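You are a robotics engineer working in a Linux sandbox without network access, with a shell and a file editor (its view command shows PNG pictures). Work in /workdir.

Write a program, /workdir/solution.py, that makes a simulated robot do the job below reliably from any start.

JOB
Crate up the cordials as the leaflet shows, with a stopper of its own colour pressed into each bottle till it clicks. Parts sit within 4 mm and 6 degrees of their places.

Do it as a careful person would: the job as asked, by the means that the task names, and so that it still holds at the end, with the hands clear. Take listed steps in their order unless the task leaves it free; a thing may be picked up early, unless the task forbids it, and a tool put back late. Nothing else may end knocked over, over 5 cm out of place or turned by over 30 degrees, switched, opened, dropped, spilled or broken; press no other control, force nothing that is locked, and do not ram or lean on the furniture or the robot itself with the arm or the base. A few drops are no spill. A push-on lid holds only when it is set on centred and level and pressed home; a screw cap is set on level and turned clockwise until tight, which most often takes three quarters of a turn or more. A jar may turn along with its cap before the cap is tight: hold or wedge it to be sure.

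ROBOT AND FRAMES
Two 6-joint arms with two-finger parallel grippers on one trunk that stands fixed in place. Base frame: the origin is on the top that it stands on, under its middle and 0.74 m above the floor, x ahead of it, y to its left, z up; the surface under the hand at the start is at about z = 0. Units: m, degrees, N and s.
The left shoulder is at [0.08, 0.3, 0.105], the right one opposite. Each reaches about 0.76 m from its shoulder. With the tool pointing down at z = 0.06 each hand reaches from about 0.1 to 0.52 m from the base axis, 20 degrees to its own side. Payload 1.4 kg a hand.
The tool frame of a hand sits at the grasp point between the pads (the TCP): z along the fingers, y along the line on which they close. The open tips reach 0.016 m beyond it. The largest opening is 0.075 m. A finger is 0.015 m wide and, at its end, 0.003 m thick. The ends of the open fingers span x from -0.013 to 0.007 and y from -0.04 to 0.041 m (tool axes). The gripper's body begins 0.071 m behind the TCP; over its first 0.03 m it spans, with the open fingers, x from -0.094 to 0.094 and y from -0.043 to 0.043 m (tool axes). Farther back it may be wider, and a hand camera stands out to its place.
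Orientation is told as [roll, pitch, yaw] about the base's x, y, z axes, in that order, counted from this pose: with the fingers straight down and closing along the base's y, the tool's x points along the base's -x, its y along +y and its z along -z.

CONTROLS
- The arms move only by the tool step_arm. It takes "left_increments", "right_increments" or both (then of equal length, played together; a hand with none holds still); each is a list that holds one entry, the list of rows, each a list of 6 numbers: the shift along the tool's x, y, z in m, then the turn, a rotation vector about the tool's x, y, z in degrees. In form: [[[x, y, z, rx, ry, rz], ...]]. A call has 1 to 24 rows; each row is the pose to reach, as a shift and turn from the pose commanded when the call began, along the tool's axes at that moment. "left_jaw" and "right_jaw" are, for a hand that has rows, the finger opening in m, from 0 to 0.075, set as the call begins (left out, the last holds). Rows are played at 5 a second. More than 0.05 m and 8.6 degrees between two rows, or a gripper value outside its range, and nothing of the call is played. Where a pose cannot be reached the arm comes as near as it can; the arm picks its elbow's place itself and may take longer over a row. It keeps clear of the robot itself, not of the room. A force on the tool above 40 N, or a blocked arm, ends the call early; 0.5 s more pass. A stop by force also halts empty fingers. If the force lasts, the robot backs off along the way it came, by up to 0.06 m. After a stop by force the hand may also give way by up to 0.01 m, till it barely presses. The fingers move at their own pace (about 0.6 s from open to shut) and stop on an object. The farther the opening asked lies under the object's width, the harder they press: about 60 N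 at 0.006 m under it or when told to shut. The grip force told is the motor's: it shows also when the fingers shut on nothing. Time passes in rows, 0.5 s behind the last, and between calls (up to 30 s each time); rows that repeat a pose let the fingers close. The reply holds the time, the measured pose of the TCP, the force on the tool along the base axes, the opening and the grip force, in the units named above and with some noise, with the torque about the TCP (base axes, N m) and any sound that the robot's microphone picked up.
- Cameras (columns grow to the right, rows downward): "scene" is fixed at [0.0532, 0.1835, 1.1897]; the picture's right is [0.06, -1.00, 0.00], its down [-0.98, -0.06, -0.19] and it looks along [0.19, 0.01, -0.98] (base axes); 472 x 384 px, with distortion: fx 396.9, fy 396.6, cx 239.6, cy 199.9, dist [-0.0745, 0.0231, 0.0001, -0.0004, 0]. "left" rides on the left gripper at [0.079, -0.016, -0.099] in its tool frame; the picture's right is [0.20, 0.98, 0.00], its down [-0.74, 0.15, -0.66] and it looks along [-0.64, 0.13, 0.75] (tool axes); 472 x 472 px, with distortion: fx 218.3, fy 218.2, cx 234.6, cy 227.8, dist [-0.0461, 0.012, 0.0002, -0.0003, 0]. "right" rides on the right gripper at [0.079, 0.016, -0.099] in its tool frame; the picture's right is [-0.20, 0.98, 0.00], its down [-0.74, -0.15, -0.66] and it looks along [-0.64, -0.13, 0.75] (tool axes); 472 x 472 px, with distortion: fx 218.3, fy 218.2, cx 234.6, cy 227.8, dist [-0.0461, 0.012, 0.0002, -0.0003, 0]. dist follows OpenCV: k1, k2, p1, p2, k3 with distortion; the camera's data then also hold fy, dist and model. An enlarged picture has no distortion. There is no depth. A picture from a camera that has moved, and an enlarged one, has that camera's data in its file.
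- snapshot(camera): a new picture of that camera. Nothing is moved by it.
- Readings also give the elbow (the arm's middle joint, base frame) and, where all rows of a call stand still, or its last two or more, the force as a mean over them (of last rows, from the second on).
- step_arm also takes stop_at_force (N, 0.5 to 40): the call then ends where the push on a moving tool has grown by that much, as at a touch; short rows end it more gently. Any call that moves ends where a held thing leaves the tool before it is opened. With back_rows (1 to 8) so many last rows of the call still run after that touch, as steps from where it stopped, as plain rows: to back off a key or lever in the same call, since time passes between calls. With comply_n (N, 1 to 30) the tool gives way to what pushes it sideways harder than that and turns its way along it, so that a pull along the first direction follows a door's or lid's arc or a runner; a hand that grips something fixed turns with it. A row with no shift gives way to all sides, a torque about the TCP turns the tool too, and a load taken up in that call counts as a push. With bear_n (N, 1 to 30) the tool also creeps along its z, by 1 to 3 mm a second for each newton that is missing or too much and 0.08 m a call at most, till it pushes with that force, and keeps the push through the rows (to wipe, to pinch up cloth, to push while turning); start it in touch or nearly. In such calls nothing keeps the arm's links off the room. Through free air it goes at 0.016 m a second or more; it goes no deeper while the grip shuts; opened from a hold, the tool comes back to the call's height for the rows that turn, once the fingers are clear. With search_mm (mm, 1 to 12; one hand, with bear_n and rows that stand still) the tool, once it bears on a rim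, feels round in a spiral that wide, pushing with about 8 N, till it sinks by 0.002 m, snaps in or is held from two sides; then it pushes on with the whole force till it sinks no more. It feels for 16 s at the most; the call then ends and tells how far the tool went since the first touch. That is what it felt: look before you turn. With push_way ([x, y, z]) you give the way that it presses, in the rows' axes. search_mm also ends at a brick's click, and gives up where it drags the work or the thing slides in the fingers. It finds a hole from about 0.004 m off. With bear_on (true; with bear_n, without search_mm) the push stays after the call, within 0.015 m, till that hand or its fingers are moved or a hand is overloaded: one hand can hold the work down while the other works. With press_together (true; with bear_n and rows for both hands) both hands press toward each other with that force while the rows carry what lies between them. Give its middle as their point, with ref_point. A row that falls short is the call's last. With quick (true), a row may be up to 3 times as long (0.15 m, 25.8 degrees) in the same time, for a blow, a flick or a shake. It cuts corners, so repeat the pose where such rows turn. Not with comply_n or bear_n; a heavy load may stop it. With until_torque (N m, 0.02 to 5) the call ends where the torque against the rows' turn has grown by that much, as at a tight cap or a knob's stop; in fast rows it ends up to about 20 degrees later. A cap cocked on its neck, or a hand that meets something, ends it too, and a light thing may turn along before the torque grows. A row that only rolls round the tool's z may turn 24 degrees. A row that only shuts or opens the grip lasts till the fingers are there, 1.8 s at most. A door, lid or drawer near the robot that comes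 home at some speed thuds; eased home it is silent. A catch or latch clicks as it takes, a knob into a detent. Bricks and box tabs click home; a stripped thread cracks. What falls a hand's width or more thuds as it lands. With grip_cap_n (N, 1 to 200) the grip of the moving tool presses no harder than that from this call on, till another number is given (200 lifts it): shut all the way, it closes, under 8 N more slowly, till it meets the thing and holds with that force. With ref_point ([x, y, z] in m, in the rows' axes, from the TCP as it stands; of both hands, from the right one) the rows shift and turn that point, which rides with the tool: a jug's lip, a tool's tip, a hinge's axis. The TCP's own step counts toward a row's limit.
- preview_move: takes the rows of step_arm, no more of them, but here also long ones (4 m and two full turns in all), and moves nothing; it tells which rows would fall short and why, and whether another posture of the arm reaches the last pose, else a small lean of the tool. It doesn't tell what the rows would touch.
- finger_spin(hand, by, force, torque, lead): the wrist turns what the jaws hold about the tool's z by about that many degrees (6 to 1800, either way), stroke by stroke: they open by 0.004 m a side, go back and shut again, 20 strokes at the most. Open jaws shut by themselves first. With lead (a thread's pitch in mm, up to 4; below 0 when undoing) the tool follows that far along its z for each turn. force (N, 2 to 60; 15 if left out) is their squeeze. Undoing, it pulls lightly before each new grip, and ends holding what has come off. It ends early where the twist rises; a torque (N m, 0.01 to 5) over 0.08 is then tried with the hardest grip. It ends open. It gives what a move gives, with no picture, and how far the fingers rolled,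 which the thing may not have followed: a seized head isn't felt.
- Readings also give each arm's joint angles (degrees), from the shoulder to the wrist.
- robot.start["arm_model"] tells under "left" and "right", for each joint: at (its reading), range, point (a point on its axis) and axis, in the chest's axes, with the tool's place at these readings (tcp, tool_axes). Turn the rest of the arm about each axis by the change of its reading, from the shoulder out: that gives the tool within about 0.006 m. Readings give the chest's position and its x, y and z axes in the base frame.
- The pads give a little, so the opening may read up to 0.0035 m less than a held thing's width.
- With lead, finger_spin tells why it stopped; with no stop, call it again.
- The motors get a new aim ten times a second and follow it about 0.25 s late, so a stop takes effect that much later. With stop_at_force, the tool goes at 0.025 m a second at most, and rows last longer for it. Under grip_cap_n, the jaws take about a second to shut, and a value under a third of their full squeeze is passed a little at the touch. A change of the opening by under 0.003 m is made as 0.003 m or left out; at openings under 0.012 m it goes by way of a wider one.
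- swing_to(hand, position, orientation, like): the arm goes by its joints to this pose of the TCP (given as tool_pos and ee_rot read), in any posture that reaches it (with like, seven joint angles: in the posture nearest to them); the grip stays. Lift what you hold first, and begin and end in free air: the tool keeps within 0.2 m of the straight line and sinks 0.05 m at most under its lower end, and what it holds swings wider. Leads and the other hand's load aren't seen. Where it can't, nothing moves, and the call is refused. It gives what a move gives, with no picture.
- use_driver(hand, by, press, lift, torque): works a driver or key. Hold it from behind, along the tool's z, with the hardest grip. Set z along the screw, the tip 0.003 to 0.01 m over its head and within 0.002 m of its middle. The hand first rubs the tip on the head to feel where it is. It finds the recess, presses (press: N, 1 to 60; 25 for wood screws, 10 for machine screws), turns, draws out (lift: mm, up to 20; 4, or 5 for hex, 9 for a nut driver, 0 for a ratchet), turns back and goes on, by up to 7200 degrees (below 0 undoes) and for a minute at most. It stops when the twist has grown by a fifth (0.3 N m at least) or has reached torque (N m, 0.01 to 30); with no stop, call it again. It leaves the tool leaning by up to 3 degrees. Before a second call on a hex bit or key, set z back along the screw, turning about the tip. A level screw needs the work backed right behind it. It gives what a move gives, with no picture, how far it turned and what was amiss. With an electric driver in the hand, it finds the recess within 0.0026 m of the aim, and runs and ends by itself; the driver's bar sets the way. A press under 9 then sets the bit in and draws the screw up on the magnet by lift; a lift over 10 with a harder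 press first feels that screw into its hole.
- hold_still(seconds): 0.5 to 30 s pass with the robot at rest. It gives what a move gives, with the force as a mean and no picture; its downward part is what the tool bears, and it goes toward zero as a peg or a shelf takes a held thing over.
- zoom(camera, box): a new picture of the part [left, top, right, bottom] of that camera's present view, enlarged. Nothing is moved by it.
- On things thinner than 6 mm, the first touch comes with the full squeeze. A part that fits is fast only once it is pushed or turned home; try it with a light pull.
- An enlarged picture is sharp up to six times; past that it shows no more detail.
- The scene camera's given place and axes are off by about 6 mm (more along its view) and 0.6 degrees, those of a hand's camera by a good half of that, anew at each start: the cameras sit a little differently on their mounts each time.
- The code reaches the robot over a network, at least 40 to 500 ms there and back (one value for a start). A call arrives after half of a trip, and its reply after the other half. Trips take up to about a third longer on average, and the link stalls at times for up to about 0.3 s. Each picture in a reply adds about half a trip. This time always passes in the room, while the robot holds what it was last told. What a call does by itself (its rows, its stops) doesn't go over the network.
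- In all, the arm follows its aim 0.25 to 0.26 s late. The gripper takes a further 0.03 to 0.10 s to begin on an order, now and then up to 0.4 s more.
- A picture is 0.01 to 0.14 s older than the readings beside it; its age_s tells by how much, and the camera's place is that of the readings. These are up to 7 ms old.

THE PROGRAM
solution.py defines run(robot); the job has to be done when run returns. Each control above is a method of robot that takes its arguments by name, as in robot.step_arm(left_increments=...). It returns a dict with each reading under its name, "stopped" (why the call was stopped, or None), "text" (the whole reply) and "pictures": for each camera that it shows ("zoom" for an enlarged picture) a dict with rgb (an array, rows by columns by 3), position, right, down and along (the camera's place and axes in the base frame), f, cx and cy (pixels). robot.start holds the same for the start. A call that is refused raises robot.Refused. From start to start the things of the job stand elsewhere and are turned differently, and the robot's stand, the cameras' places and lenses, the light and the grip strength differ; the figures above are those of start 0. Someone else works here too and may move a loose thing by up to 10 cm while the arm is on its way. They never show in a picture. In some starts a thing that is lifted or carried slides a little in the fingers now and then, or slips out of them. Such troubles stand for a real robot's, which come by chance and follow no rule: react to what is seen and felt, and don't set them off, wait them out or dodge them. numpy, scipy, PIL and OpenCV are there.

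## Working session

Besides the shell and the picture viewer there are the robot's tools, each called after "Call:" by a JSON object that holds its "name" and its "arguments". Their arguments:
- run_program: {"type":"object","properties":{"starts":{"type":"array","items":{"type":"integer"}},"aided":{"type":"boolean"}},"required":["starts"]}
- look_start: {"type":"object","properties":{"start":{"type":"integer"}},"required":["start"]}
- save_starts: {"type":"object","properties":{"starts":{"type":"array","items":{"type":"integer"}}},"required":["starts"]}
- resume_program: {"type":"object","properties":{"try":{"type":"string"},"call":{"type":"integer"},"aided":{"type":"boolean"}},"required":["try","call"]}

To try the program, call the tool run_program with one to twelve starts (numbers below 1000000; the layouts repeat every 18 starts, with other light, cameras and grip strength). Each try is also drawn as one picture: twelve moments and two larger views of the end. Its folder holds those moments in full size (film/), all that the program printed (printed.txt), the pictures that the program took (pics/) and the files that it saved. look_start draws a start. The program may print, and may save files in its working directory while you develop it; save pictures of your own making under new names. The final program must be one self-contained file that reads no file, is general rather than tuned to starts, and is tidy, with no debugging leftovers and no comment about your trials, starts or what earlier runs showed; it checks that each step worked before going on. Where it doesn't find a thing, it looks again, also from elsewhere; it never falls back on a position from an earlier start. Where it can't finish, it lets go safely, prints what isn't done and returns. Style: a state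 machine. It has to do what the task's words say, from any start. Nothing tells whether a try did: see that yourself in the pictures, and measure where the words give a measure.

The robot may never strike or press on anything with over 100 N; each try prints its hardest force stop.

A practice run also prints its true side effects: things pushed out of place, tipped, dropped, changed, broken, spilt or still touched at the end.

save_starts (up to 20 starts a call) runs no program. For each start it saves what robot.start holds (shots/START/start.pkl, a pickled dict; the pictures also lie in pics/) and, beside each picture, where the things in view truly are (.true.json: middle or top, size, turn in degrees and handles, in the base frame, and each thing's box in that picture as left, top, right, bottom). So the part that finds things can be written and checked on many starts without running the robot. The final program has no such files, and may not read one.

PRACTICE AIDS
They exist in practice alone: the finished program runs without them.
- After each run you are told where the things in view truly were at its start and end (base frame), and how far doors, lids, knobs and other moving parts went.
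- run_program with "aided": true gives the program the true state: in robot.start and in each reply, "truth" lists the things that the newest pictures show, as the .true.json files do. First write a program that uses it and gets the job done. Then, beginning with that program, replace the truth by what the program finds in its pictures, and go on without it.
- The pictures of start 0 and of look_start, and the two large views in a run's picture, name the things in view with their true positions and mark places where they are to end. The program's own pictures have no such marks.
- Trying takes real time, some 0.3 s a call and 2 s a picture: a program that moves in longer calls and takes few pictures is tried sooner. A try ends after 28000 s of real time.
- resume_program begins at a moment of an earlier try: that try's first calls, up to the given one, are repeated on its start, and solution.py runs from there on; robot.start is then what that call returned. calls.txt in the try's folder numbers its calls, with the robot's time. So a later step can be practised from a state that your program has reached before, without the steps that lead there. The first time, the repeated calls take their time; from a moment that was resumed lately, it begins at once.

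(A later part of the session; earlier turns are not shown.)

```bash
cd /workdir; cat src/rig.py src/survey.py
```

```text
from space import *

# ---------------------------------------------------------------- driving the arms


class Trouble(Exception):
    """A step did not work as meant."""


class Drive(Arm):
    """Moves an arm. A joint trails its aim by its friction, so the aim runs that far ahead of where it should be."""
    FRICTION = np.radians([0.17, 0.33, 0.41, 0.41, 0.3, 0.3])
    STIFFNESS = np.array([80, 80, 80, 10, 10, 10.0])

    def __init__(self, rig, hand):
        super().__init__(rig.belief, hand, rig.robot.start)
        self.rig, self.aim, self.way, self.bias = rig, self.reading.copy(), np.zeros(6), np.zeros(6)
        self.push, self.opening = 0.0, self.jaw

    def read(self, reply):
        T = pose(reply[self.hand + "_tool_pos"], from_rpy(reply[self.hand + "_ee_rot"]))
        q = inverse(self.nominal_foot, T)
        if np.isnan(q).any():
            q = np.radians((np.delete(reply[self.hand + "_joint angles"], 2) - READING_ZERO) * READING_SIGN[self.hand])
        self.take_reading(q)
        self.jaw, self.force = reply[self.hand + "_grip_width"], np.array(reply[self.hand + "_ft_force"])

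    def sag(self, q):
        """How far the aim must lie off a reading to bear the load and to push straight down."""
        frames = link_frames(self.nominal_foot, q + self.zero.value)
        pads = apply(frames[6], (-0.003, 0, 0.009))
        return -(self.payload_torques(frames) + joint_torques(frames, pads, self.push * UP)) / self.STIFFNESS

    def send(self, aims, jaw=None, **options):
        """Plays one row for each aim, and tells whether all of them were played."""
        while len(aims):
            rows = [untwist(T) for T in inv(forward(self.nominal_foot, self.aim)) @ forward(self.nominal_foot, np.array(aims[:24]))]
            count = next((k for k, row in enumerate(rows) if norm(row[3:]) > 2.4), len(rows))
            rows = [[float(v) for v in np.r_[row[:3], row[3:] / DEG]] for row in rows[:count]]
            grip = {} if jaw is None else {self.hand + "_jaw": float(jaw)}
            self.opening = self.opening if jaw is None else jaw
            for aim in aims[:count]:
                self.trail = np.where(np.abs(aims[count - 1] - aim) > 1.5 * DEG, np.sign(aims[count - 1] - aim), self.trail)
            reply = self.rig.call("step_arm", **{self.hand + "_increments": [rows]}, **grip, **options)
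            self.aim, aims, jaw = aims[count - 1], aims[count:], None
            if reply["stopped"] or "out of reach" in reply["text"]:
                self.resume()
                return False
        return True

    def resume(self):
        """Makes the aim known again, by sending the arm to where it is."""
        self.push = 0.0
        self.swing(self.reading + self.sag(self.reading))

    def swing(self, aim):
        aim = np.clip(aim, LOWEST - 0.1 * (LOWEST < -100 * DEG), HIGHEST)
        T, like = forward(self.nominal_foot, aim), aim / DEG * READING_SIGN[self.hand] + READING_ZERO
        self.rig.call("swing_to", hand=self.hand, position=[float(v) for v in T[:3, 3]], orientation=to_rpy(T[:3, :3]),
                      like=[float(v) for v in np.insert(like, 2, 0)])
        self.aim, self.way, self.bias = aim, np.zeros(6), np.zeros(6)

    def aims_for(self, readings):
        """The aims that bring the motors through these readings."""
        aims, last = [], self.reading
        for q in readings:
            moves = np.abs(q - last) > 0.04 * DEG
            self.way, last = np.where(moves, np.sign(q - last), self.way), np.where(moves, q, last)
            aims.append(np.clip(q + self.sag(q) + self.bias + self.way * self.FRICTION, LOWEST, HIGHEST))
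        return aims

    @property
    def lag(self):
        """How far the aim lies beyond the reading, apart from what friction and load explain."""
        return self.aim - self.reading - self.sag(self.reading) - self.way * self.FRICTION

    def follow(self, path, stride=0.035, jaw=None, learn=0.5, **options):
        """Goes along a path of true postures, gently at both ends and by at most the stride in a row."""
        lengths = np.r_[0, np.cumsum(np.maximum(travel(np.diff(path, axis=0)), 1e-9))]
        count = int(np.ceil(lengths[-1] / stride + 0.5))
        shares = np.convolve(np.ones(count), [0.25, 0.5, 0.25]) if count > 1 else np.array([0.7, 0.3])
        marks = np.unique(np.r_[np.cumsum(shares) / shares.sum() * lengths[-1], lengths[1:-1]])
        readings = [self.unbent(q) for q in np.array([np.interp(marks, lengths, joint) for joint in np.transpose(path)]).T]
        aims = self.within_row_limits(self.aims_for(readings))
        played = self.send(aims + aims[-1:], jaw, **options)
        if played:
            self.bias += learn * np.clip(readings[-1] - self.reading, -0.7 * DEG, 0.7 * DEG)
        return played

    def within_row_limits(self, aims):
        rows, last = [], self.aim
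        for aim in aims:
            step = untwist(inv(forward(self.nominal_foot, last)) @ forward(self.nominal_foot, aim))
            rows += list(np.linspace(last, aim, int(max(norm(step[:3]) / 0.045, norm(step[3:]) / (7.5 * DEG))) + 2)[1:])
            last = aim
        return rows

    def posture_for(self, T):
        return inverse(self.foot.value, T @ inv(self.wobble.value))

    def glide(self, T, stride=0.012, **options):
        """Takes the tool along a straight line to a pose."""
        start = self.pose
        step = untwist(inv(start) @ T)
        shares = np.linspace(0, 1, int(norm(step[:3]) / 0.02) + 2)
        path = self.posture_for(start @ np.array([twist(step * share) for share in shares]))
        if np.isnan(path).any():
            raise Trouble(f"the {self.hand} arm is too short")
        return self.follow(path, stride, **options)

    def miss(self, T, point):
        """How far a point that rides on the tool is from where it would be with the tool at T."""
        return apply(self.pose, point) - apply(T, point)

    def settle(self, T, points=np.zeros((1, 3)), tolerance=0.0007, tries=5):
        """Corrects the aim till these points on the tool are where they should be. Height counts for less."""
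        for _ in range(tries):
            if norm(self.miss(T, points) * [1, 1, 0.5]).max() < tolerance:
                break
            self.glide(T)
        return norm(self.miss(T, points) * [1, 1, 0.5]).max()

    def grip(self, jaw, rows=5, **options):
        self.send([self.aim] * rows, jaw, **options)

    def on_tool(self, jaw=0.0):
        """Balls of the hand, as open as it is or is to be, and of what it holds."""
        balls = hand_balls(self.hand, max(jaw, self.jaw))
        return np.r_[balls, moved_balls(self.load.place.value, self.load.shape.balls)] if self.load else balls


class Rig:
    """The robot: both arms, the cameras, and the things that they have found."""

    def __init__(self, robot):
        self.robot, self.belief, self.rng = robot, Belief(), np.random.default_rng(0)
        self.arms = {hand: Drive(self, hand) for hand in HANDS}
        self.lenses = {name: View(robot.start["pictures"][name], None) for name in HANDS + ("scene",)}
        self.scene = Estimate(self.belief, camera_pose(robot.start["pictures"]["scene"]),
                              np.array([0.006, 0.006, 0.01, 0.011, 0.011, 0.011]))
        for name, lens in self.lenses.items():
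            lens.camera = self.arms[name].camera if name in HANDS else self.scene.mounted
        self.things, self.heard, self.far_x, self.woods = [], "", 0.78, {}

    def call(self, name, **arguments):
        reply = getattr(self.robot, name)(**arguments)
        if "left_tool_pos" in reply:
            for arm in self.arms.values():
                arm.read(reply)
        self.heard += "".join(line for line in reply["text"].splitlines() if "sound" in line or "click" in line)
        return reply

    def balls(self):
        return np.concatenate([arm.balls() for arm in self.arms.values()] + [POLE_BALLS])

    def fixed_balls(self, arm):
        """The parts of the robot that are in an arm's way wherever the other arm is."""
        return np.r_[POLE_BALLS, self.other(arm).balls()[:len(LINK_BALLS[0])]]

    def other(self, arm):
        return self.arms[OTHER[arm.hand]]

    def known(self):
        return [thing for thing in self.things if thing.known]

    def picture(self, name, middle=None, half=None):
        """A view from a camera: whole, or enlarged about a pixel."""
        lens = self.lenses[name]
        if middle is None:
            picture = self.call("snapshot", camera=name)["pictures"][name]
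        else:
            half = np.clip(half, lens.size[0] / 12, lens.size[0] / 2) * lens.size / lens.size[0]
            middle = np.clip(middle, half, lens.size - half)
            frame = [int(round(v)) for v in np.r_[middle - half, middle + half]]
            picture = self.call("zoom", camera=name, box=frame)["pictures"]["zoom"]
        if name in HANDS:
            arm = self.arms[name]
            q = inverse(arm.nominal_foot, camera_pose(picture) @ inv(arm.nominal_mount))
            arm.take_reading(np.where(np.isnan(q), arm.reading, q))
        return View(picture, lens.camera)

    def picture_of(self, name, points):
        """A view from a camera, enlarged to just hold these points."""
        lens = self.lenses[name]
        uv = np.clip(lens.pixels(points), 0, lens.size)
        least = lens.size[0] / 2 * lens.focal[0] / norm(points.mean(0) - lens.camera()[0][:3, 3]) / 4000
        half = max(((uv.max(0) - uv.min(0)) * lens.size[0] / lens.size).max() / 2 + 4, least)
        return self.picture(name) if half > lens.size[0] * 0.42 else self.picture(name, (uv.max(0) + uv.min(0)) / 2, half)

    def fit(self, view, wanted=None, search=True):
        wanted = wanted or [thing for thing in self.known() if thing.kind not in ("leaflet", "rack")]
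        outlines = fit_view(self.belief, view, wanted, self.known(), self.balls, self.rng, search)
        return {outline.thing: outline for outline in outlines}
from rig import *

# ---------------------------------------------------------------- finding things in a view

TABLE = np.array([[0.0, 0.8], [-0.72, 0.72]])
TABLE_POINTS = corners(np.arange(0.06, 0.77, 0.03), np.arange(-0.66, 0.67, 0.03), [0.0])


def stitched(tiles):
    """One view from enlarged parts of the same camera's picture."""
    focal = tiles[0].focal[0]
    low = np.min([-tile.centre * focal / tile.focal for tile in tiles], 0)
    high = np.max([(tile.size - 1 - tile.centre) * focal / tile.focal for tile in tiles], 0)
    width, height = (high - low).astype(int)
    rgb = np.zeros((height, width, 3), np.uint8)
    for tile in tiles:
        scale = focal / tile.focal[0]
        shift = np.c_[scale * np.eye(2), -tile.centre * scale - low]
        cv2.warpAffine(tile.rgb, shift, (width, height), rgb, cv2.INTER_LINEAR, cv2.BORDER_TRANSPARENT)
    return View({"rgb": rgb, "f": focal, "cx": -low[0], "cy": -low[1]}, tiles[0].camera)


class Cover:
    """The pixels of a view that show neither the robot nor a thing that was struck out."""

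    def __init__(self, view, balls):
        self.view, self.back = view, inv(view.camera()[0])
        self.open = view.rgb.any(2).astype(np.uint8)
        Y = apply(self.back, balls[:, :3])
        for uv, y, radius in zip(view.project(Y), Y, balls[:, 3]):
            if y[2] > max(radius, 0.4 * norm(y)):
                size = view.focal[0] * (radius + 0.004) * norm(y) / y[2] ** 2
                cv2.circle(self.open, (int(uv[0]), int(uv[1])), int(size), 0, -1)

    def strike(self, thing, grown=0.004):
        for solid in thing.shape.solids:
            Y = apply(self.back @ thing.pose, solid.corners + grown * unit(solid.corners - solid.corners.mean(0)))
            Y = Y[Y[:, 2] > 0.02]
            if len(Y) > 2:
                uv = np.clip(self.view.project(Y), -5000, 5000).astype(np.int32)
                cv2.fillConvexPoly(self.open, cv2.convexHull(uv), 0)

    def at(self, image, uv):
        u, v = np.moveaxis(np.clip(uv + 0.5, 0, self.view.size - 1).astype(int), -1, 0)
        return image[v, u]

    def sample(self, image, uv):
        """Values of an image at the pixels uv; zero where these are covered or outside."""
        return self.at(image, uv) * self.at(self.open, uv) * self.view.shows(uv)


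class Paints(Cover):
    """Finds bottles and stoppers by their colours, which are told against that of the table's wood."""

    def __init__(self, view, rig):
        super().__init__(view, rig.balls())
        log = cv2.GaussianBlur(np.log(view.rgb.astype(np.float32) + 10), (0, 0), 0.8)
        Y = apply(self.back, TABLE_POINTS)
        uv = view.project(Y[Y[:, 2] > 0.05])
        uv = uv[self.sample(self.open, uv) > 0].astype(int)
        wood = rig.woods[view.camera] = np.r_[rig.woods.get(view.camera, np.zeros((0, 3))), log[uv[:, 1], uv[:, 0]]][:6000]
        red, green, blue = np.moveaxis(log - np.float32(np.median(wood if len(wood) else log[0], 0)), -1, 0)
        yellow = (green - blue) - 1.3 * (red - green)
        reddish, dark = np.minimum(-yellow - 0.42, red - green), -0.25 - red - 0.7 * (green - blue + 0.4)
        white = np.minimum(np.minimum(blue - red - 0.22, red + 0.7), 0.35 - np.abs(yellow))
        maps = {"apple": yellow - 0.3, "plum": np.minimum(reddish, dark), "rhubarb": np.minimum(reddish, 0.12 - dark)}
        self.maps = {paint: np.clip(np.maximum(values, np.minimum(white, 0)) / 0.1, -1, 1) for paint, values in maps.items()}
        self.maps["white"] = np.clip(white / 0.1, -1, 1)

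    def judge(self, thing, poses):
        """For each pose: the area of the thing's paint that the view bears out, and the area that should show."""
        patches, M = thing.shape.patches, self.back @ poses
        Y = apply(M, patches[:, :3])
        normals = patches[:, 3:6] @ np.swapaxes(M[:, :3, :3], 1, 2)
        areas = np.maximum(-(normals * unit(Y)).sum(-1), 0) * (Y[..., 2] > 0.03) + 1e-12
        uv, colour, whole = self.view.project(Y), self.maps[thing.flavour], areas.sum(1)
        values = np.where(patches[:, 6] > 0, self.sample(self.maps["white"], uv), self.sample(colour, uv))
        middle = np.einsum("np,npi->ni", areas, uv) / whole[:, None]
        scatter = np.einsum("np,npi,npj->nij", areas / whole[:, None], uv - middle[:, None], uv - middle[:, None])
        ring = circle(3.2, 0, np.arange(12) * np.pi / 6)[:, :2]
        halo = middle[:, None] + ring @ np.swapaxes(np.linalg.cholesky(scatter + 0.1 * np.eye(2)), 1, 2)
        spill = np.maximum(2 * self.sample(colour, halo), self.sample(self.maps["white"], halo) / 2).clip(0).mean(1)
        return (areas * values).sum(1) - spill * whole, whole

    def agreement(self, thing, things, balls):
        """The share of a thing's paint that is in sight, and how far that part matches, from -1 to 1."""
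        patches, eye = thing.shape.patches, inv(self.back)[:3, 3]
        X = apply(thing.pose, patches[:, :3])
        areas = np.maximum((patches[:, 3:6] @ thing.pose[:3, :3].T * unit(eye - X)).sum(1), 0)
        uv = self.view.project(apply(self.back, X))
        others = [other for other in things if other is not thing]
        seen = areas * ~hidden(eye, X, others, balls) * self.view.shows(uv) * (apply(self.back, X)[:, 2] > 0.03)
        values = np.where(patches[:, 6] > 0, *(self.at(self.maps[paint], uv) for paint in ("white", thing.flavour)))
        return seen.sum() / areas.sum(), seen @ values / (seen.sum() + 1e-12)

    def search(self, thing, rest, rng):
        """The best pose for a thing that rests in this way, with the two areas for it."""
        v, u = np.nonzero((self.maps[thing.flavour] > 0.5) & (self.open > 0))
        count, lying = 900, rest[2, 2] ** 2 < 0.99
        if len(u) < 12:
            return None
        pick, eye = rng.integers(len(u), size=count), inv(self.back)[:3, 3]
        rays, yaws = self.view.rays(np.c_[u[pick], v[pick]]), rng.uniform(-np.pi, np.pi, count) * lying
        points = apply(rest, rng.choice(thing.shape.patches[thing.shape.patches[:, 6] == 0, :3], count))
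        points = (turn(2, yaws)[:, :3, :3] @ points[..., None])[..., 0]
        places = eye + rays * ((points[:, 2] - eye[2]) / np.minimum(rays[:, 2], -1e-3))[:, None] - points
        tries = np.c_[places[:, :2], yaws]
        for size in thing.shape.radius * np.array([0.3, 0.15, 0.08, 0.04, 0]):
            tries = tries[((tries[:, :2] > TABLE[:, 0]) & (tries[:, :2] < TABLE[:, 1])).all(1)]
            if not len(tries):
                return None
            shown, whole = self.judge(thing, flat_pose(*tries.T) @ rest)
            order = np.argsort(-shown)[:25]
            best, areas = tries[order], (shown[order[0]], whole[order[0]])
            noise = rng.normal(size=(200, 3)) * size * [1, 1, 2 * lying / thing.shape.radius]
            tries = np.r_[best, best[(len(best) * rng.random(200) ** 2).astype(int)] + noise]
        return (flat_pose(*best[0]) @ rest, *areas)


class Marks:
    """Finds wooden things and the leaflet by their level edges, on a map of the table for each height."""
    CELL, BINS = 0.003, 24

    def __init__(self, paints):
        self.paints, self.view, self.levels, self.channels = paints, paints.view, {}, {}
        self.axes = [np.arange(low - 0.24, high + 0.24, self.CELL / 2) for low, high in TABLE]

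    def pixels(self, z):
        """Where each place of the map lies in the view, and whether it can be seen."""
        Y = apply(self.paints.back, np.stack(np.broadcast_arrays(self.axes[0][:, None], self.axes[1], z), -1))
        uv = self.view.project(Y).astype(np.float32)
        return uv, cv2.erode(self.paints.sample(self.paints.open, uv) * (Y[..., 2] > 0.05), np.ones((5, 5)))

    def level(self, z, change):
        if (z, change) not in self.levels:
            uv, seen = self.pixels(z)
            image = cv2.remap(self.view.log @ np.float32(change), uv, None, cv2.INTER_LINEAR)
            image = cv2.GaussianBlur(image, (0, 0), 0.7) - cv2.GaussianBlur(image, (0, 0), 3)
            self.levels[z, change] = (*np.gradient(image), seen)
        return self.levels[z, change]

    def paper(self, z):
        if z not in self.channels:
            uv, seen = self.pixels(z)
            white = cv2.blur(self.paints.at(self.paints.maps["white"], uv), (13, 13))
            self.channels[z] = np.where(seen, np.clip(white + 0.7, 0, 1), np.float32(0.3))[::2, ::2].copy()
        return self.channels[z]

    def channel(self, z, change, way):
        """How well each place shows an edge that faces this way."""
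        if not any(change):
            return np.maximum(*(self.channel(z, tuple(LIGHTER), (way + k) % self.BINS) for k in (0, self.BINS // 2)))
        if (z, change, way) not in self.channels:
            (gx, gy, seen), angle = self.level(z, change), 2 * np.pi * way / self.BINS
            c, s = np.float32([np.cos(angle), np.sin(angle)])
            slope = np.maximum(gx * c + gy * s - 1.5 * np.abs(gy * c - gx * s), 0)
            merit = np.where(seen, cv2.dilate(slope / (slope + 0.03), np.ones((3, 3))), np.float32(0.2))
            self.channels[z, change, way] = merit[::2, ::2].copy()
        return self.channels[z, change, way]

    def search(self, marks, count=4):
        """The best few poses for a set of edge samples."""
        found, pad = [], round(0.24 / self.CELL)
        rows, columns = ((TABLE[:, 1] - TABLE[:, 0]) / self.CELL).astype(int) - 1
        step = 0.006 / norm(marks[:, :2]).max()
        for yaw in np.arange(-np.pi, np.pi, step):
            T, total = turn(2, yaw), np.zeros((rows, columns), np.float32)
            cells = np.round(apply(T, marks[:, :3])[:, :2] / self.CELL).astype(int) + pad
            across = apply(T, np.where(marks[:, 9:].any(1)[:, None], marks[:, 6:9], np.cross(UP, marks[:, 3:6])))
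            ways = np.round(np.arctan2(across[:, 1], across[:, 0]) * self.BINS / 2 / np.pi).astype(int) % self.BINS
            for (i, j), way, mark in zip(cells, ways, marks):
                z = round(mark[2], 3)
                merit = self.channel(z, tuple(mark[9:]), way) if mark[3:6].any() else self.paper(z)
                total += merit[i:i + rows, j:j + columns]
            cell = np.unravel_index(total.argmax(), total.shape)
            found.append((total[cell] / len(marks), flat_pose(*(TABLE[:, 0] + self.CELL * np.array(cell)), yaw)))
        best = []
        for merit, T in sorted(found, key=lambda entry: -entry[0]):
            if all(np.abs(T - other).max() > 0.2 or norm((T - other)[:3, 3]) > 0.02 for _, other in best):
                best.append((merit, T))
        return best[:count]


class Survey:
    """The things of the job, and the search for those whose places are not known."""

    def __init__(self, rig):
        self.rig, belief = rig, rig.belief
        self.leaflet, self.crate, self.rack, self.block = self.furniture = [
            Thing(belief, shape.__name__.lower(), shape()) for shape in (Leaflet, Crate, Rack, Block)]
        self.dividers = [Thing(belief, "long divider", Divider(0.171, (-Crate.row, Crate.row), True))]
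        self.dividers += [Thing(belief, "short divider", Divider(0.112, (0,), False)) for _ in range(2)]
        for divider, y in zip(self.dividers, (Rack.pitch, 0, -Rack.pitch)):
            divider.put(pose((0, y, Rack.floor)), spread([0.002, 0.0005, 0.0002], np.radians([1, 0.1, 0.3])), self.rack)
        self.bottles = [Thing(belief, "bottle", Bottle(flavour), flavour) for flavour in HUES for _ in range(2)]
        self.stoppers = [Thing(belief, "stopper", Stopper(flavour), flavour) for flavour in HUES for _ in range(2)]
        rig.things = self.furniture + self.dividers + self.bottles + self.stoppers

    def missing(self):
        return [thing for thing in self.rig.things if not thing.found]

    def family(self, thing):
        return [other for other in self.rig.things if other.found and other.rides_on(thing)]

    def whole_scene(self):
        """The scene camera's view of the table, put together from enlarged parts."""
        lens = self.rig.lenses["scene"]
        middles = [lens.size * (u, v) for u in (0.2, 0.5, 0.8) for v in (0.2, 0.5, 0.8)]
        uv = lens.pixels(TABLE_POINTS)
        return stitched([self.rig.picture("scene", middle, 0.2 * lens.size[0]) for middle in middles
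                         if (np.abs(uv - middle) < 0.17 * lens.size).all(1).any()])

    @staticmethod
    def doubt(T, shift):
        """Sigmas for a thing that stands or lies on the table."""
        if T[2, 2] > 0.9:
            return spread([shift, shift, 0.0001], np.radians([0.05, 0.05, 2]))
        return spread([shift, shift, 0.0007], np.radians([3, 3, 10]))

    def trial(self, thing, T, view):
        """Fits a guess to the view and takes it back. Returns the samples borne out, their share, and the pose."""
        belief = self.rig.belief
        kept = belief.values(), belief.covariance.copy(), thing.bearer, thing.found
        thing.put(T, self.doubt(T, 0.003))
        trust = np.concatenate([outline.trust for outline in self.rig.fit(view, self.family(thing)).values()] + [[0]])
        values, belief.covariance, thing.bearer, thing.found = kept
        belief.shift(values, np.zeros(Belief.SIZE))
        return trust.sum(), trust.mean(), T

    def accept(self, thing, T, view):
        """Takes a guess, which tells nothing about the camera that it was made with."""
        covariance = self.rig.belief.covariance.copy()
        thing.put(T, self.doubt(T, 0.003))
        self.rig.fit(view, self.family(thing))
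        self.rig.belief.covariance = covariance
        thing.put(thing.pose, self.doubt(T, 0.04))
        self.rig.fit(view, self.family(thing), search=False)

    def vacant(self, thing, T):
        """Whether nothing known stands where the thing's middle would be."""
        middle = apply(T, UP * thing.shape.height / 2)[None]
        return all(other.shape.distance(apply(inv(other.pose), middle))[0] > 0 and norm(other.middle - middle[0]) > 0.02
                   for other in self.rig.known() if other is not thing)

    def find_furniture(self, thing, marks):
        edges = thing.shape.marks(0.02)
        for divider in self.dividers:
            if divider.bearer is thing:
                M = divider.place.value
                edges += [np.c_[apply(M, e[:, :3]), e[:, 3:6] @ M[:3, :3].T, e[:, 6:9] @ M[:3, :3].T, e[:, 9:]]
                          for e in divider.shape.marks(0.015)[::2]]
        edges = np.concatenate(edges)
        edges[:, 2] = np.round(edges[:, 2] / 0.002) * 0.002
        guesses = [T for merit, T in marks.search(edges) if merit > 0.6 and self.vacant(thing, T)]
        trials = [self.trial(thing, T, marks.view) for T in guesses]
        trials = [trial for trial in trials if trial[0] > 25 and trial[1] > 0.5]
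        if trials:
            self.accept(thing, max(trials, key=lambda trial: trial[0])[2], marks.view)

    def guesses(self, thing, paints):
        """Poses in which the thing may rest, each with the area of paint that speaks for it."""
        found = [paints.search(thing, rest, self.rig.rng) for rest in thing.shape.rests]
        return [(shown * (1 if T[2, 2] > 0.9 else 0.85), T) for T, shown, whole in filter(None, found)
                if shown > 0.4 * whole and self.vacant(thing, T)]

    def find_painted(self, things, paints):
        """Finds missing bottles or stoppers, the most telling first."""
        best = {}
        while True:
            wanted = {thing.flavour: thing for thing in things if not thing.found}
            for flavour in sorted(wanted.keys() - best.keys()):
                best[flavour] = max(self.guesses(wanted[flavour], paints), key=lambda guess: guess[0], default=(0, None))
            flavour = max(wanted, key=lambda name: best[name][0], default=None)
            if flavour is None or not best[flavour][0]:
                return
            thing, T = wanted[flavour], best.pop(flavour)[1]
            if self.vacant(thing, T):
                self.accept(thing, T, paints.view)
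                paints.strike(thing)

    def search(self, view):
        """Looks for all that is missing in a view."""
        paints = Paints(view, self.rig)
        marks = Marks(paints)
        for thing in self.furniture:
            if not thing.found:
                self.find_furniture(thing, marks)
        for thing in self.rig.known():
            if thing.flavour or thing is self.leaflet:
                paints.strike(thing)
        for things in (self.bottles, self.stoppers):
            self.find_painted(things, paints)
```

```bash
cd /workdir; cat src/look.py src/plan.py
```

```text
from survey import *

# ---------------------------------------------------------------- getting about and looking

HOME = np.radians([0, -15, -25, -15, 0, 0])
ABOVE_BOTTLES, ABOVE_ALL = 0.2, 0.29


def sample_points(thing):
    """A few points spread over a thing's outside."""
    corners = np.concatenate([solid.corners for solid in thing.shape.solids])
    return apply(thing.pose, corners[::max(len(corners) // 12, 1)])


class Pilot:
    """Takes the arms from place to place through free air."""

    def __init__(self, rig):
        self.rig = rig

    def space(self, arm, floor=0.0, robot_balls=None):
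        things = [thing for thing in self.rig.known() if not (arm.load and thing.rides_on(arm.load))]
        robot_balls = np.r_[POLE_BALLS, self.rig.other(arm).balls()] if robot_balls is None else robot_balls
        return Space(arm, things, robot_balls, self.rig.far_x, floor)

    def ascent(self, arm, q, height):
        """Postures from q straight up, the tool leaning out as far as it must, till the hand is above a height."""
        space, T, path, extra = self.space(arm), forward(arm.foot.value, q), [q], 0.0
        while (arm_balls(link_frames(space.foot, path[-1]), arm.on_tool())[BASE_COUNT:] @ [0, 0, 1, -1]).min() < height:
            T, leans = lifted(T, 0.02), extra + np.arange(0, 14) * DEG
            Q = space.solve(pose(T[:3, 3]) @ turn(2, q[0]) @ turn(1, -leans) @ turn(2, -q[0]) @ pose(R=T[:3, :3]))
            if np.isnan(Q).all():
                break
            k = np.isnan(Q[:, 0]).argmin()
            extra = leans[k]
            path.append(Q[k])

    def rise(self, arm):
        """Lifts a hand clear of all that may stand on the table, before any of it is known."""
        path = self.ascent(arm, arm.joints, ABOVE_ALL)
        if len(path) > 1:
            arm.follow(path, 0.02)

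    def overhead(self, arm, q):
        """A posture over q that is clear of the bottles, as far as there is room."""
        path = self.ascent(arm, q, ABOVE_BOTTLES)
        room = self.space(arm).clearance(path, arm.on_tool())
        return path[np.flatnonzero(room >= min(room[0], 0.02))[-1]]

    def route(self, arm, q, jaw=None, floor=0.0):
        upright = arm.load.place.value[:3, :3] @ arm.load.pose[2, :3] if arm.load and self.keeps_level(arm, q) else None
        for margin in (0.025, 0.014):
            router = Router(self.space(arm, floor), arm.on_tool(jaw or 0.0), self.rig.rng, upright, margin)
            path = router.route(arm.joints, q, 60 if margin > 0.02 else 300)
            if path is not None:
                return path
        return None

    @staticmethod
    def keeps_level(arm, q):
        """Whether what the arm holds is to stay as it is against the vertical."""
        return forward(arm.foot.value, q)[2, :3] @ arm.pose[2, :3] > np.cos(12 * DEG)

    def go(self, arm, q, jaw=None, floor=0.0):
        path, other = self.route(arm, q, jaw, floor), self.rig.other(arm)
        if path is None and other.load is None:
            aside = self.route(other, HOME + np.eye(6)[0] * SIDE[other.hand] * 50 * DEG)
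            if aside is not None:
                other.follow(aside)
                path = self.route(arm, q, jaw, floor)
        if path is None:
            raise Trouble(f"the {arm.hand} arm finds no free way")
        if not arm.follow(path, 0.025 if arm.load else 0.04, jaw):
            raise Trouble(f"the {arm.hand} arm was stopped on its way")

    def fly(self, arm, q, jaw=None):
        """Takes an empty hand up over the bottles, and on to a posture."""
        over = self.overhead(arm, arm.joints)
        if travel(over - arm.joints) > 0.01:
            self.go(arm, over)
        self.go(arm, q, jaw)


class Lookout:
    """Puts the cameras where they see what matters, and holds the belief against their pictures."""

    def __init__(self, rig, pilot, survey):
        self.rig, self.pilot, self.survey = rig, pilot, survey

    def high_postures(self, arm, floor, robot_balls=None, count=1500):
        """Free postures at random."""
        Q = self.rig.rng.uniform(np.radians([-115, -60, -55, -100, -50, -80]), np.radians([115, 70, 45, -8, 50, 80]), (count, 6))
        Q[:, 0] = Q[:, 0] * 0.85 - 15 * DEG * SIDE[arm.hand]
        Q[:, 3] = np.clip(self.rig.rng.uniform(-75, 25, count) * DEG - Q[:, 1] - Q[:, 2], -120 * DEG, -8 * DEG)
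        space = self.pilot.space(arm, floor, robot_balls)
        return Q[(space.slack(Q) > 0) & (space.clearance(Q, hand_balls(arm.hand, 0.075)) >= space.NEAR)]

    def shade(self, arm, Q, X):
        """For each posture: which points the arm would hide from the scene camera."""
        balls = arm_balls(link_frames(arm.foot.value, Q), PALM_BALLS[::3] + [0, 0, 0, 0.025])
        return np.array([behind_balls(self.rig.scene.value[:3, 3], X, b) for b in balls])

    def sight(self, arm, Q, X, balls):
        """For each posture: how near its camera would see each point, as one over the distance."""
        lens, own = self.rig.lenses[arm.hand], moved_balls(inv(arm.mount.value), finger_balls(0.075)[::2] * [1, 1, 1, 1.5])
        cameras, seen = forward(arm.foot.value, Q) @ arm.mount.value, []
        for C, Y in zip(cameras, apply(inv(cameras), X)):
            ok = (Y[:, 2] > 0.12) & lens.shows(lens.project(Y), 25)
            if ok.any():
                ok[ok] = ~behind_balls(np.zeros(3), Y[ok], own) & ~behind_balls(C[:3, 3], X[ok], balls)
            seen.append(ok / np.maximum(norm(Y), 0.25))
        return np.array(seen)

    def uncover(self, arm, X, weights):
        """Moves an arm to where it hides the least of these points from the scene camera."""
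        swivel, shoulder, elbow = (angles.ravel() * DEG for angles in np.meshgrid(range(-120, 121, 15), (-45, -30, -15, 0), (-40, -20, 0, 20)))
        Q = np.c_[swivel, shoulder, elbow, np.clip(-60 * DEG - shoulder - elbow, -2, -0.15), np.zeros((len(swivel), 2))]
        space = self.pilot.space(arm, ABOVE_ALL - 0.02)
        Q = Q[space.clearance(Q, arm.on_tool()) > 0.025]
        for q in Q[np.argsort(self.shade(arm, Q, X) @ weights + 0.01 * weights.sum() * travel(Q - arm.joints))][:4]:
            path = self.pilot.route(arm, q, floor=ABOVE_ALL - 0.04)
            if path is not None:
                arm.follow(path, 0.04)
                return

    def calibrate(self, arm, count=7):
        """Looks at the table from postures that are unlike each other, which tells the errors of the arm."""
        X = np.array([thing.middle for thing in self.rig.known() if thing.kind not in ("leaflet", "rack")])
        Q = self.high_postures(arm, ABOVE_BOTTLES, count=4000)
        worth = self.sight(arm, Q, X, self.rig.other(arm).balls()).sum(1)
        apart = np.full(len(Q), 1.0)
        for _ in range(count):
            k = np.argmax(np.sqrt(worth) * apart - 0.3 * travel(Q - arm.joints))
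            apart = np.minimum(apart, norm((Q - Q[k]) * [0.8, 0.8, 0.8, 0.8, 1, 0.7]))
            path = self.pilot.route(arm, Q[k], floor=ABOVE_BOTTLES - 0.02)
            if path is not None and arm.follow(path, 0.04):
                view = self.rig.picture(arm.hand)
                Paints(view, self.rig)
                self.rig.fit(view)

    def stand_by(self, arm, busy, X, also):
        """Posts an arm clear of the other one's busy postures, with its camera on the points X."""
        other = self.rig.other(arm)
        balls = arm_balls(link_frames(other.foot.value, busy), PALM_BALLS[::3] + [0, 0, 0, 0.025])
        keep_off = np.r_[POLE_BALLS, balls.reshape(-1, 4) + [0, 0, 0, 0.02]]
        Q = self.high_postures(arm, ABOVE_BOTTLES - 0.02, keep_off, 2500)
        if self.pilot.space(arm, ABOVE_BOTTLES - 0.04, keep_off).clearance(arm.joints[None], arm.on_tool())[0] > 0.015:
            Q = np.r_[[arm.joints], Q]
        if not len(Q):
            raise Trouble(f"the {arm.hand} arm finds no room")
        rays = unit(X.mean(0) - (forward(arm.foot.value, Q) @ arm.mount.value)[:, :3, 3])
        across = norm(np.cross(rays, unit(X.mean(0) - self.rig.scene.value[:3, 3])))
        worth = np.sqrt(self.sight(arm, Q, X, balls[-1]).mean(1) / 3) * (0.4 + 0.6 * across) * (rays[:, 2] < -0.2)
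        Q, worth = Q[worth >= np.sort(worth)[-80:][0]], worth[worth >= np.sort(worth)[-80:][0]]
        worth -= self.shade(arm, Q, X).mean(1) + 0.3 * self.shade(arm, Q, also).mean(1)
        q = Q[np.argmax(worth + 0.15 * (travel(Q - arm.joints) < 0.001))]
        if travel(q - arm.joints) > 0.001:
            self.pilot.fly(arm, q, 0.075)

    def verdict(self, thing, outline, paints):
        """Whether a view bears a thing's pose out (1), gainsays it (-1) or can't tell (0)."""
        if thing.flavour:
            seen, match = paints.agreement(thing, self.rig.known(), self.rig.balls())
            return 0 if seen < 0.25 else 1 if match > 0.2 else -1 if match < -0.2 else 0
        return 0 if outline is None or len(outline.edge) < 15 else 1 if outline.support > 0.45 else -1 if outline.support < 0.3 else 0

    def look(self, things, cameras, X=None):
        """Fits the belief to enlarged pictures of some things, and sums the verdicts on each of them."""
        X = np.concatenate([sample_points(thing) for thing in things]) if X is None else X
        verdicts = dict.fromkeys(things, 0)
        for name in cameras:
            lens = self.rig.lenses[name]
            if max(len(Outline(lens, thing, self.rig.known(), self.rig.balls()).edge) for thing in things) < 6:
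                continue
            Y = apply(inv(lens.camera()[0]), X)
            view = self.rig.picture_of(name, (X[Y[:, 2] > 0.03, None] + corners(*[(-0.012, 0.012)] * 3)).reshape(-1, 3))
            outlines, paints = self.rig.fit(view), Paints(view, self.rig)
            for thing in things:
                verdicts[thing] += self.verdict(thing, outlines.get(thing), paints)
        return verdicts
from look import *

# ---------------------------------------------------------------- choosing how to move a thing

PAD_MIDDLE, FINGER_END, FINGER_SIDES = -0.003, 0.016, np.array([-0.013, 0.007])


class Hold:
    """A way to hold a thing: a point of it, which lies so far down the pads, and the lean of the tool against it."""

    def __init__(self, point, depth, lean, width, gap, price=0.0, heading=0):
        self.point, self.width, self.opening = np.array(point, float), width, min(width + 2 * gap, 0.075)
        self.tool = tool_pose(point, heading * DEG, lean * DEG) @ pose((-PAD_MIDDLE, 0, -depth))
        self.price = price + (min(abs(lean), 60) / 45) ** 2


def holds_for(thing):
    """The holds of a thing, and the turns about its own z that leave it the same."""
    shape, leans = thing.shape, (-40, -25, -12, 0, 10, 20, 28, 36, 44, 52, 60)
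    if isinstance(shape, Crate):
        walls = [((0, s * 0.061, 0.074), 0.008, 0) for s in (-1, 1)]
        walls += [((s * 0.0915, y, 0.074), 0.01, 90) for s in (-1, 1) for y in (-0.028, 0.028)]
        return [Hold(point, -0.002, lean, width, 0.01, 0, heading + flip)
                for point, width, heading in walls for flip in (0, 180) for lean in leans], np.zeros(1)
    if isinstance(shape, Divider):
        places = (0, -0.058, 0.058) if shape.half > 0.07 else (-0.022, 0.022, -0.034, 0.034)
        return [Hold((x, 0, shape.height - down), 0, lean, 0.004, 0.009, 12 * abs(x))
                for x in places for down in (0.006, 0.02) for lean in leans], np.array([0, np.pi])
    if isinstance(shape, Bottle):
        holds = [Hold((0, 0, 0.153), 0, lean, 0.028, 0.014) for lean in leans + (70, 80)]
        holds += [Hold((0, 0, 0.075), 0.002, lean, 0.052, 0.012, 1) for lean in (-75, 62, 75, 90, 105)]
    else:
        holds = []
        for lean in leans + (-55, -70, -90, 70, 90, 115, 140, 180, -130):
            drop = (0.007 * np.cos(lean * DEG) + (FINGER_SIDES - PAD_MIDDLE) * np.sin(lean * DEG)).max()
            height = shape.plug + 0.0005 + drop if abs(lean) <= 60 else 0.022
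            holds.append(Hold((0, 0, height), FINGER_END - 0.007, lean, 0.03, 0.011))
    return holds, np.arange(36) * np.pi / 18


class Spot:
    """A pose for a thing, counted from what bears it there, with the height that it has to come down from."""

    def __init__(self, local, rise, bearer=None, price=0.0):
        self.local, self.rise, self.bearer, self.price = local, rise, bearer, price

    @property
    def pose(self):
        return self.bearer.pose @ self.local if self.bearer else self.local


class Leg:
    """One arm takes a thing from one spot to another. At each, the hold is turned about the thing's z."""

    def __init__(self, thing, way, source, target, turns, price):
        self.thing, (self.arm, self.hold), self.source, self.target = thing, way, source, target
        self.taking, self.setting, self.price = *turn(2, turns), price


class Planner:
    """Finds the cheapest chain of legs that brings a thing to its goal, by way of free spots on the table."""
    LEG_PRICE, HOVER = 3.0, 0.035

    def __init__(self, rig, thing):
        self.rig, self.thing = rig, thing
        self.holds, self.spins = holds_for(thing)
        self.others = [other for other in rig.known() if not other.rides_on(thing)]
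        self.spaces = {arm: Space(arm, self.others, rig.fixed_balls(arm), rig.far_x) for arm in rig.arms.values()}
        self.ways = [(arm, hold) for arm in self.spaces for hold in self.holds if self.fits(arm, hold)]

    def fits(self, arm, hold):
        """Whether the hand, but for its fingers, keeps off the thing that it holds."""
        balls = moved_balls(hold.tool, hand_balls(arm.hand, 0)[:len(PALM_BALLS) + len(CAMERA_BALLS)])
        return (self.thing.shape.distance(balls[:, :3]) - balls[:, 3]).min() > 0.003

    def prices(self, arm, hold, spot):
        """The price of having the tool at a spot, for each turn of the hold about the thing."""
        space, tools = self.spaces[arm], spot.pose @ turn(2, self.spins) @ hold.tool
        Q = space.solve(lifted(tools[:, None], np.array([0, 0.3, 1]) * max(spot.rise, self.HOVER)))
        prices, ok = np.full(len(tools), np.inf), ~np.isnan(Q).any((1, 2))
        if ok.any():
            Q = Q[ok]
            room = space.clearance(Q.reshape(-1, 6), hand_balls(arm.hand, hold.opening)).reshape(-1, 3).min(1)
            strain = (np.maximum(1 - space.slack(Q).min(1) / (12 * DEG), 0) ** 2
                      + np.maximum(1 - stretch(Q).min(1) / (35 * DEG), 0) ** 2)
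            awkward = 0.5 * Q[:, 0, 4] ** 2 + 0.1 * Q[:, 0, 5] ** 2
            prices[ok] = np.where(room > 0.001, 4 * np.maximum(1 - room / 0.014, 0) ** 2 + 4 * strain + awkward, np.inf)
        return prices

    def table(self, spot, wanted=None):
        """Prices for each way of holding (rows) and each turn (columns)."""
        none = np.full(len(self.spins), np.inf)
        return np.array([self.prices(*way, spot) if wanted is None or wanted[k] else none for k, way in enumerate(self.ways)])

    def free_spots(self, count, rests):
        """Spots on the table with room about them."""
        rng, spots, balls = self.rig.rng, [], self.thing.shape.balls
        for _ in range(40 * count):
            T = flat_pose(rng.uniform(0.14, 0.52), rng.uniform(-0.5, 0.5), rng.uniform(-np.pi, np.pi))
            T = T @ rests[len(spots) % len(rests)]
            X = apply(T, balls[:, :3])
            room = min((other.shape.distance(apply(inv(other.pose), X)) - balls[:, 3]).min() for other in self.others)
            inside = any(other.kind in ("crate", "rack") and norm((other.pose - T)[:2, 3]) < 0.1 for other in self.others)
            if room > 0.025 and not inside and len(spots) < count:
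                spots.append(Spot(T, 0.02, None, self.LEG_PRICE + 2 * max(1 - room / 0.07, 0)))
        return spots

    def first_leg(self, source, goal):
        """The first leg of the cheapest chain, with the price of the whole chain, or None."""
        spots, tables = [goal], [self.table(goal)]
        start, own = self.table(source), np.array([hold.price for _, hold in self.ways])
        rests = self.thing.shape.rests[:3:2] if source.pose[2, 2] < 0.9 else self.thing.shape.rests[:1]
        if np.isinf(start).all() or np.isinf(tables[0]).all():
            return None
        for batch in range(5):
            least = np.array([table.min(1) for table in tables])
            onward = np.r_[0, np.full(len(spots) - 1, np.inf)]
            for _ in range(3):
                by_way = (least + onward[:, None]).min(0) + own
                onward[1:] = (least + by_way).min(1)[1:] + [spot.price for spot in spots[1:]]
            totals = start.min(1) + own + least + onward[:, None]
            if totals.min() < 5 + 3 * batch or not rests:
                break
            more = self.free_spots(12, rests)
            spots, tables = spots + more, tables + [self.table(spot) for spot in more]
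        if np.isinf(totals.min()):
            return None
        k, way = np.unravel_index(totals.argmin(), totals.shape)
        turns = self.spins[[start[way].argmin(), tables[k][way].argmin()]]
        return Leg(self.thing, self.ways[way], source, spots[k], turns, totals.min())
```

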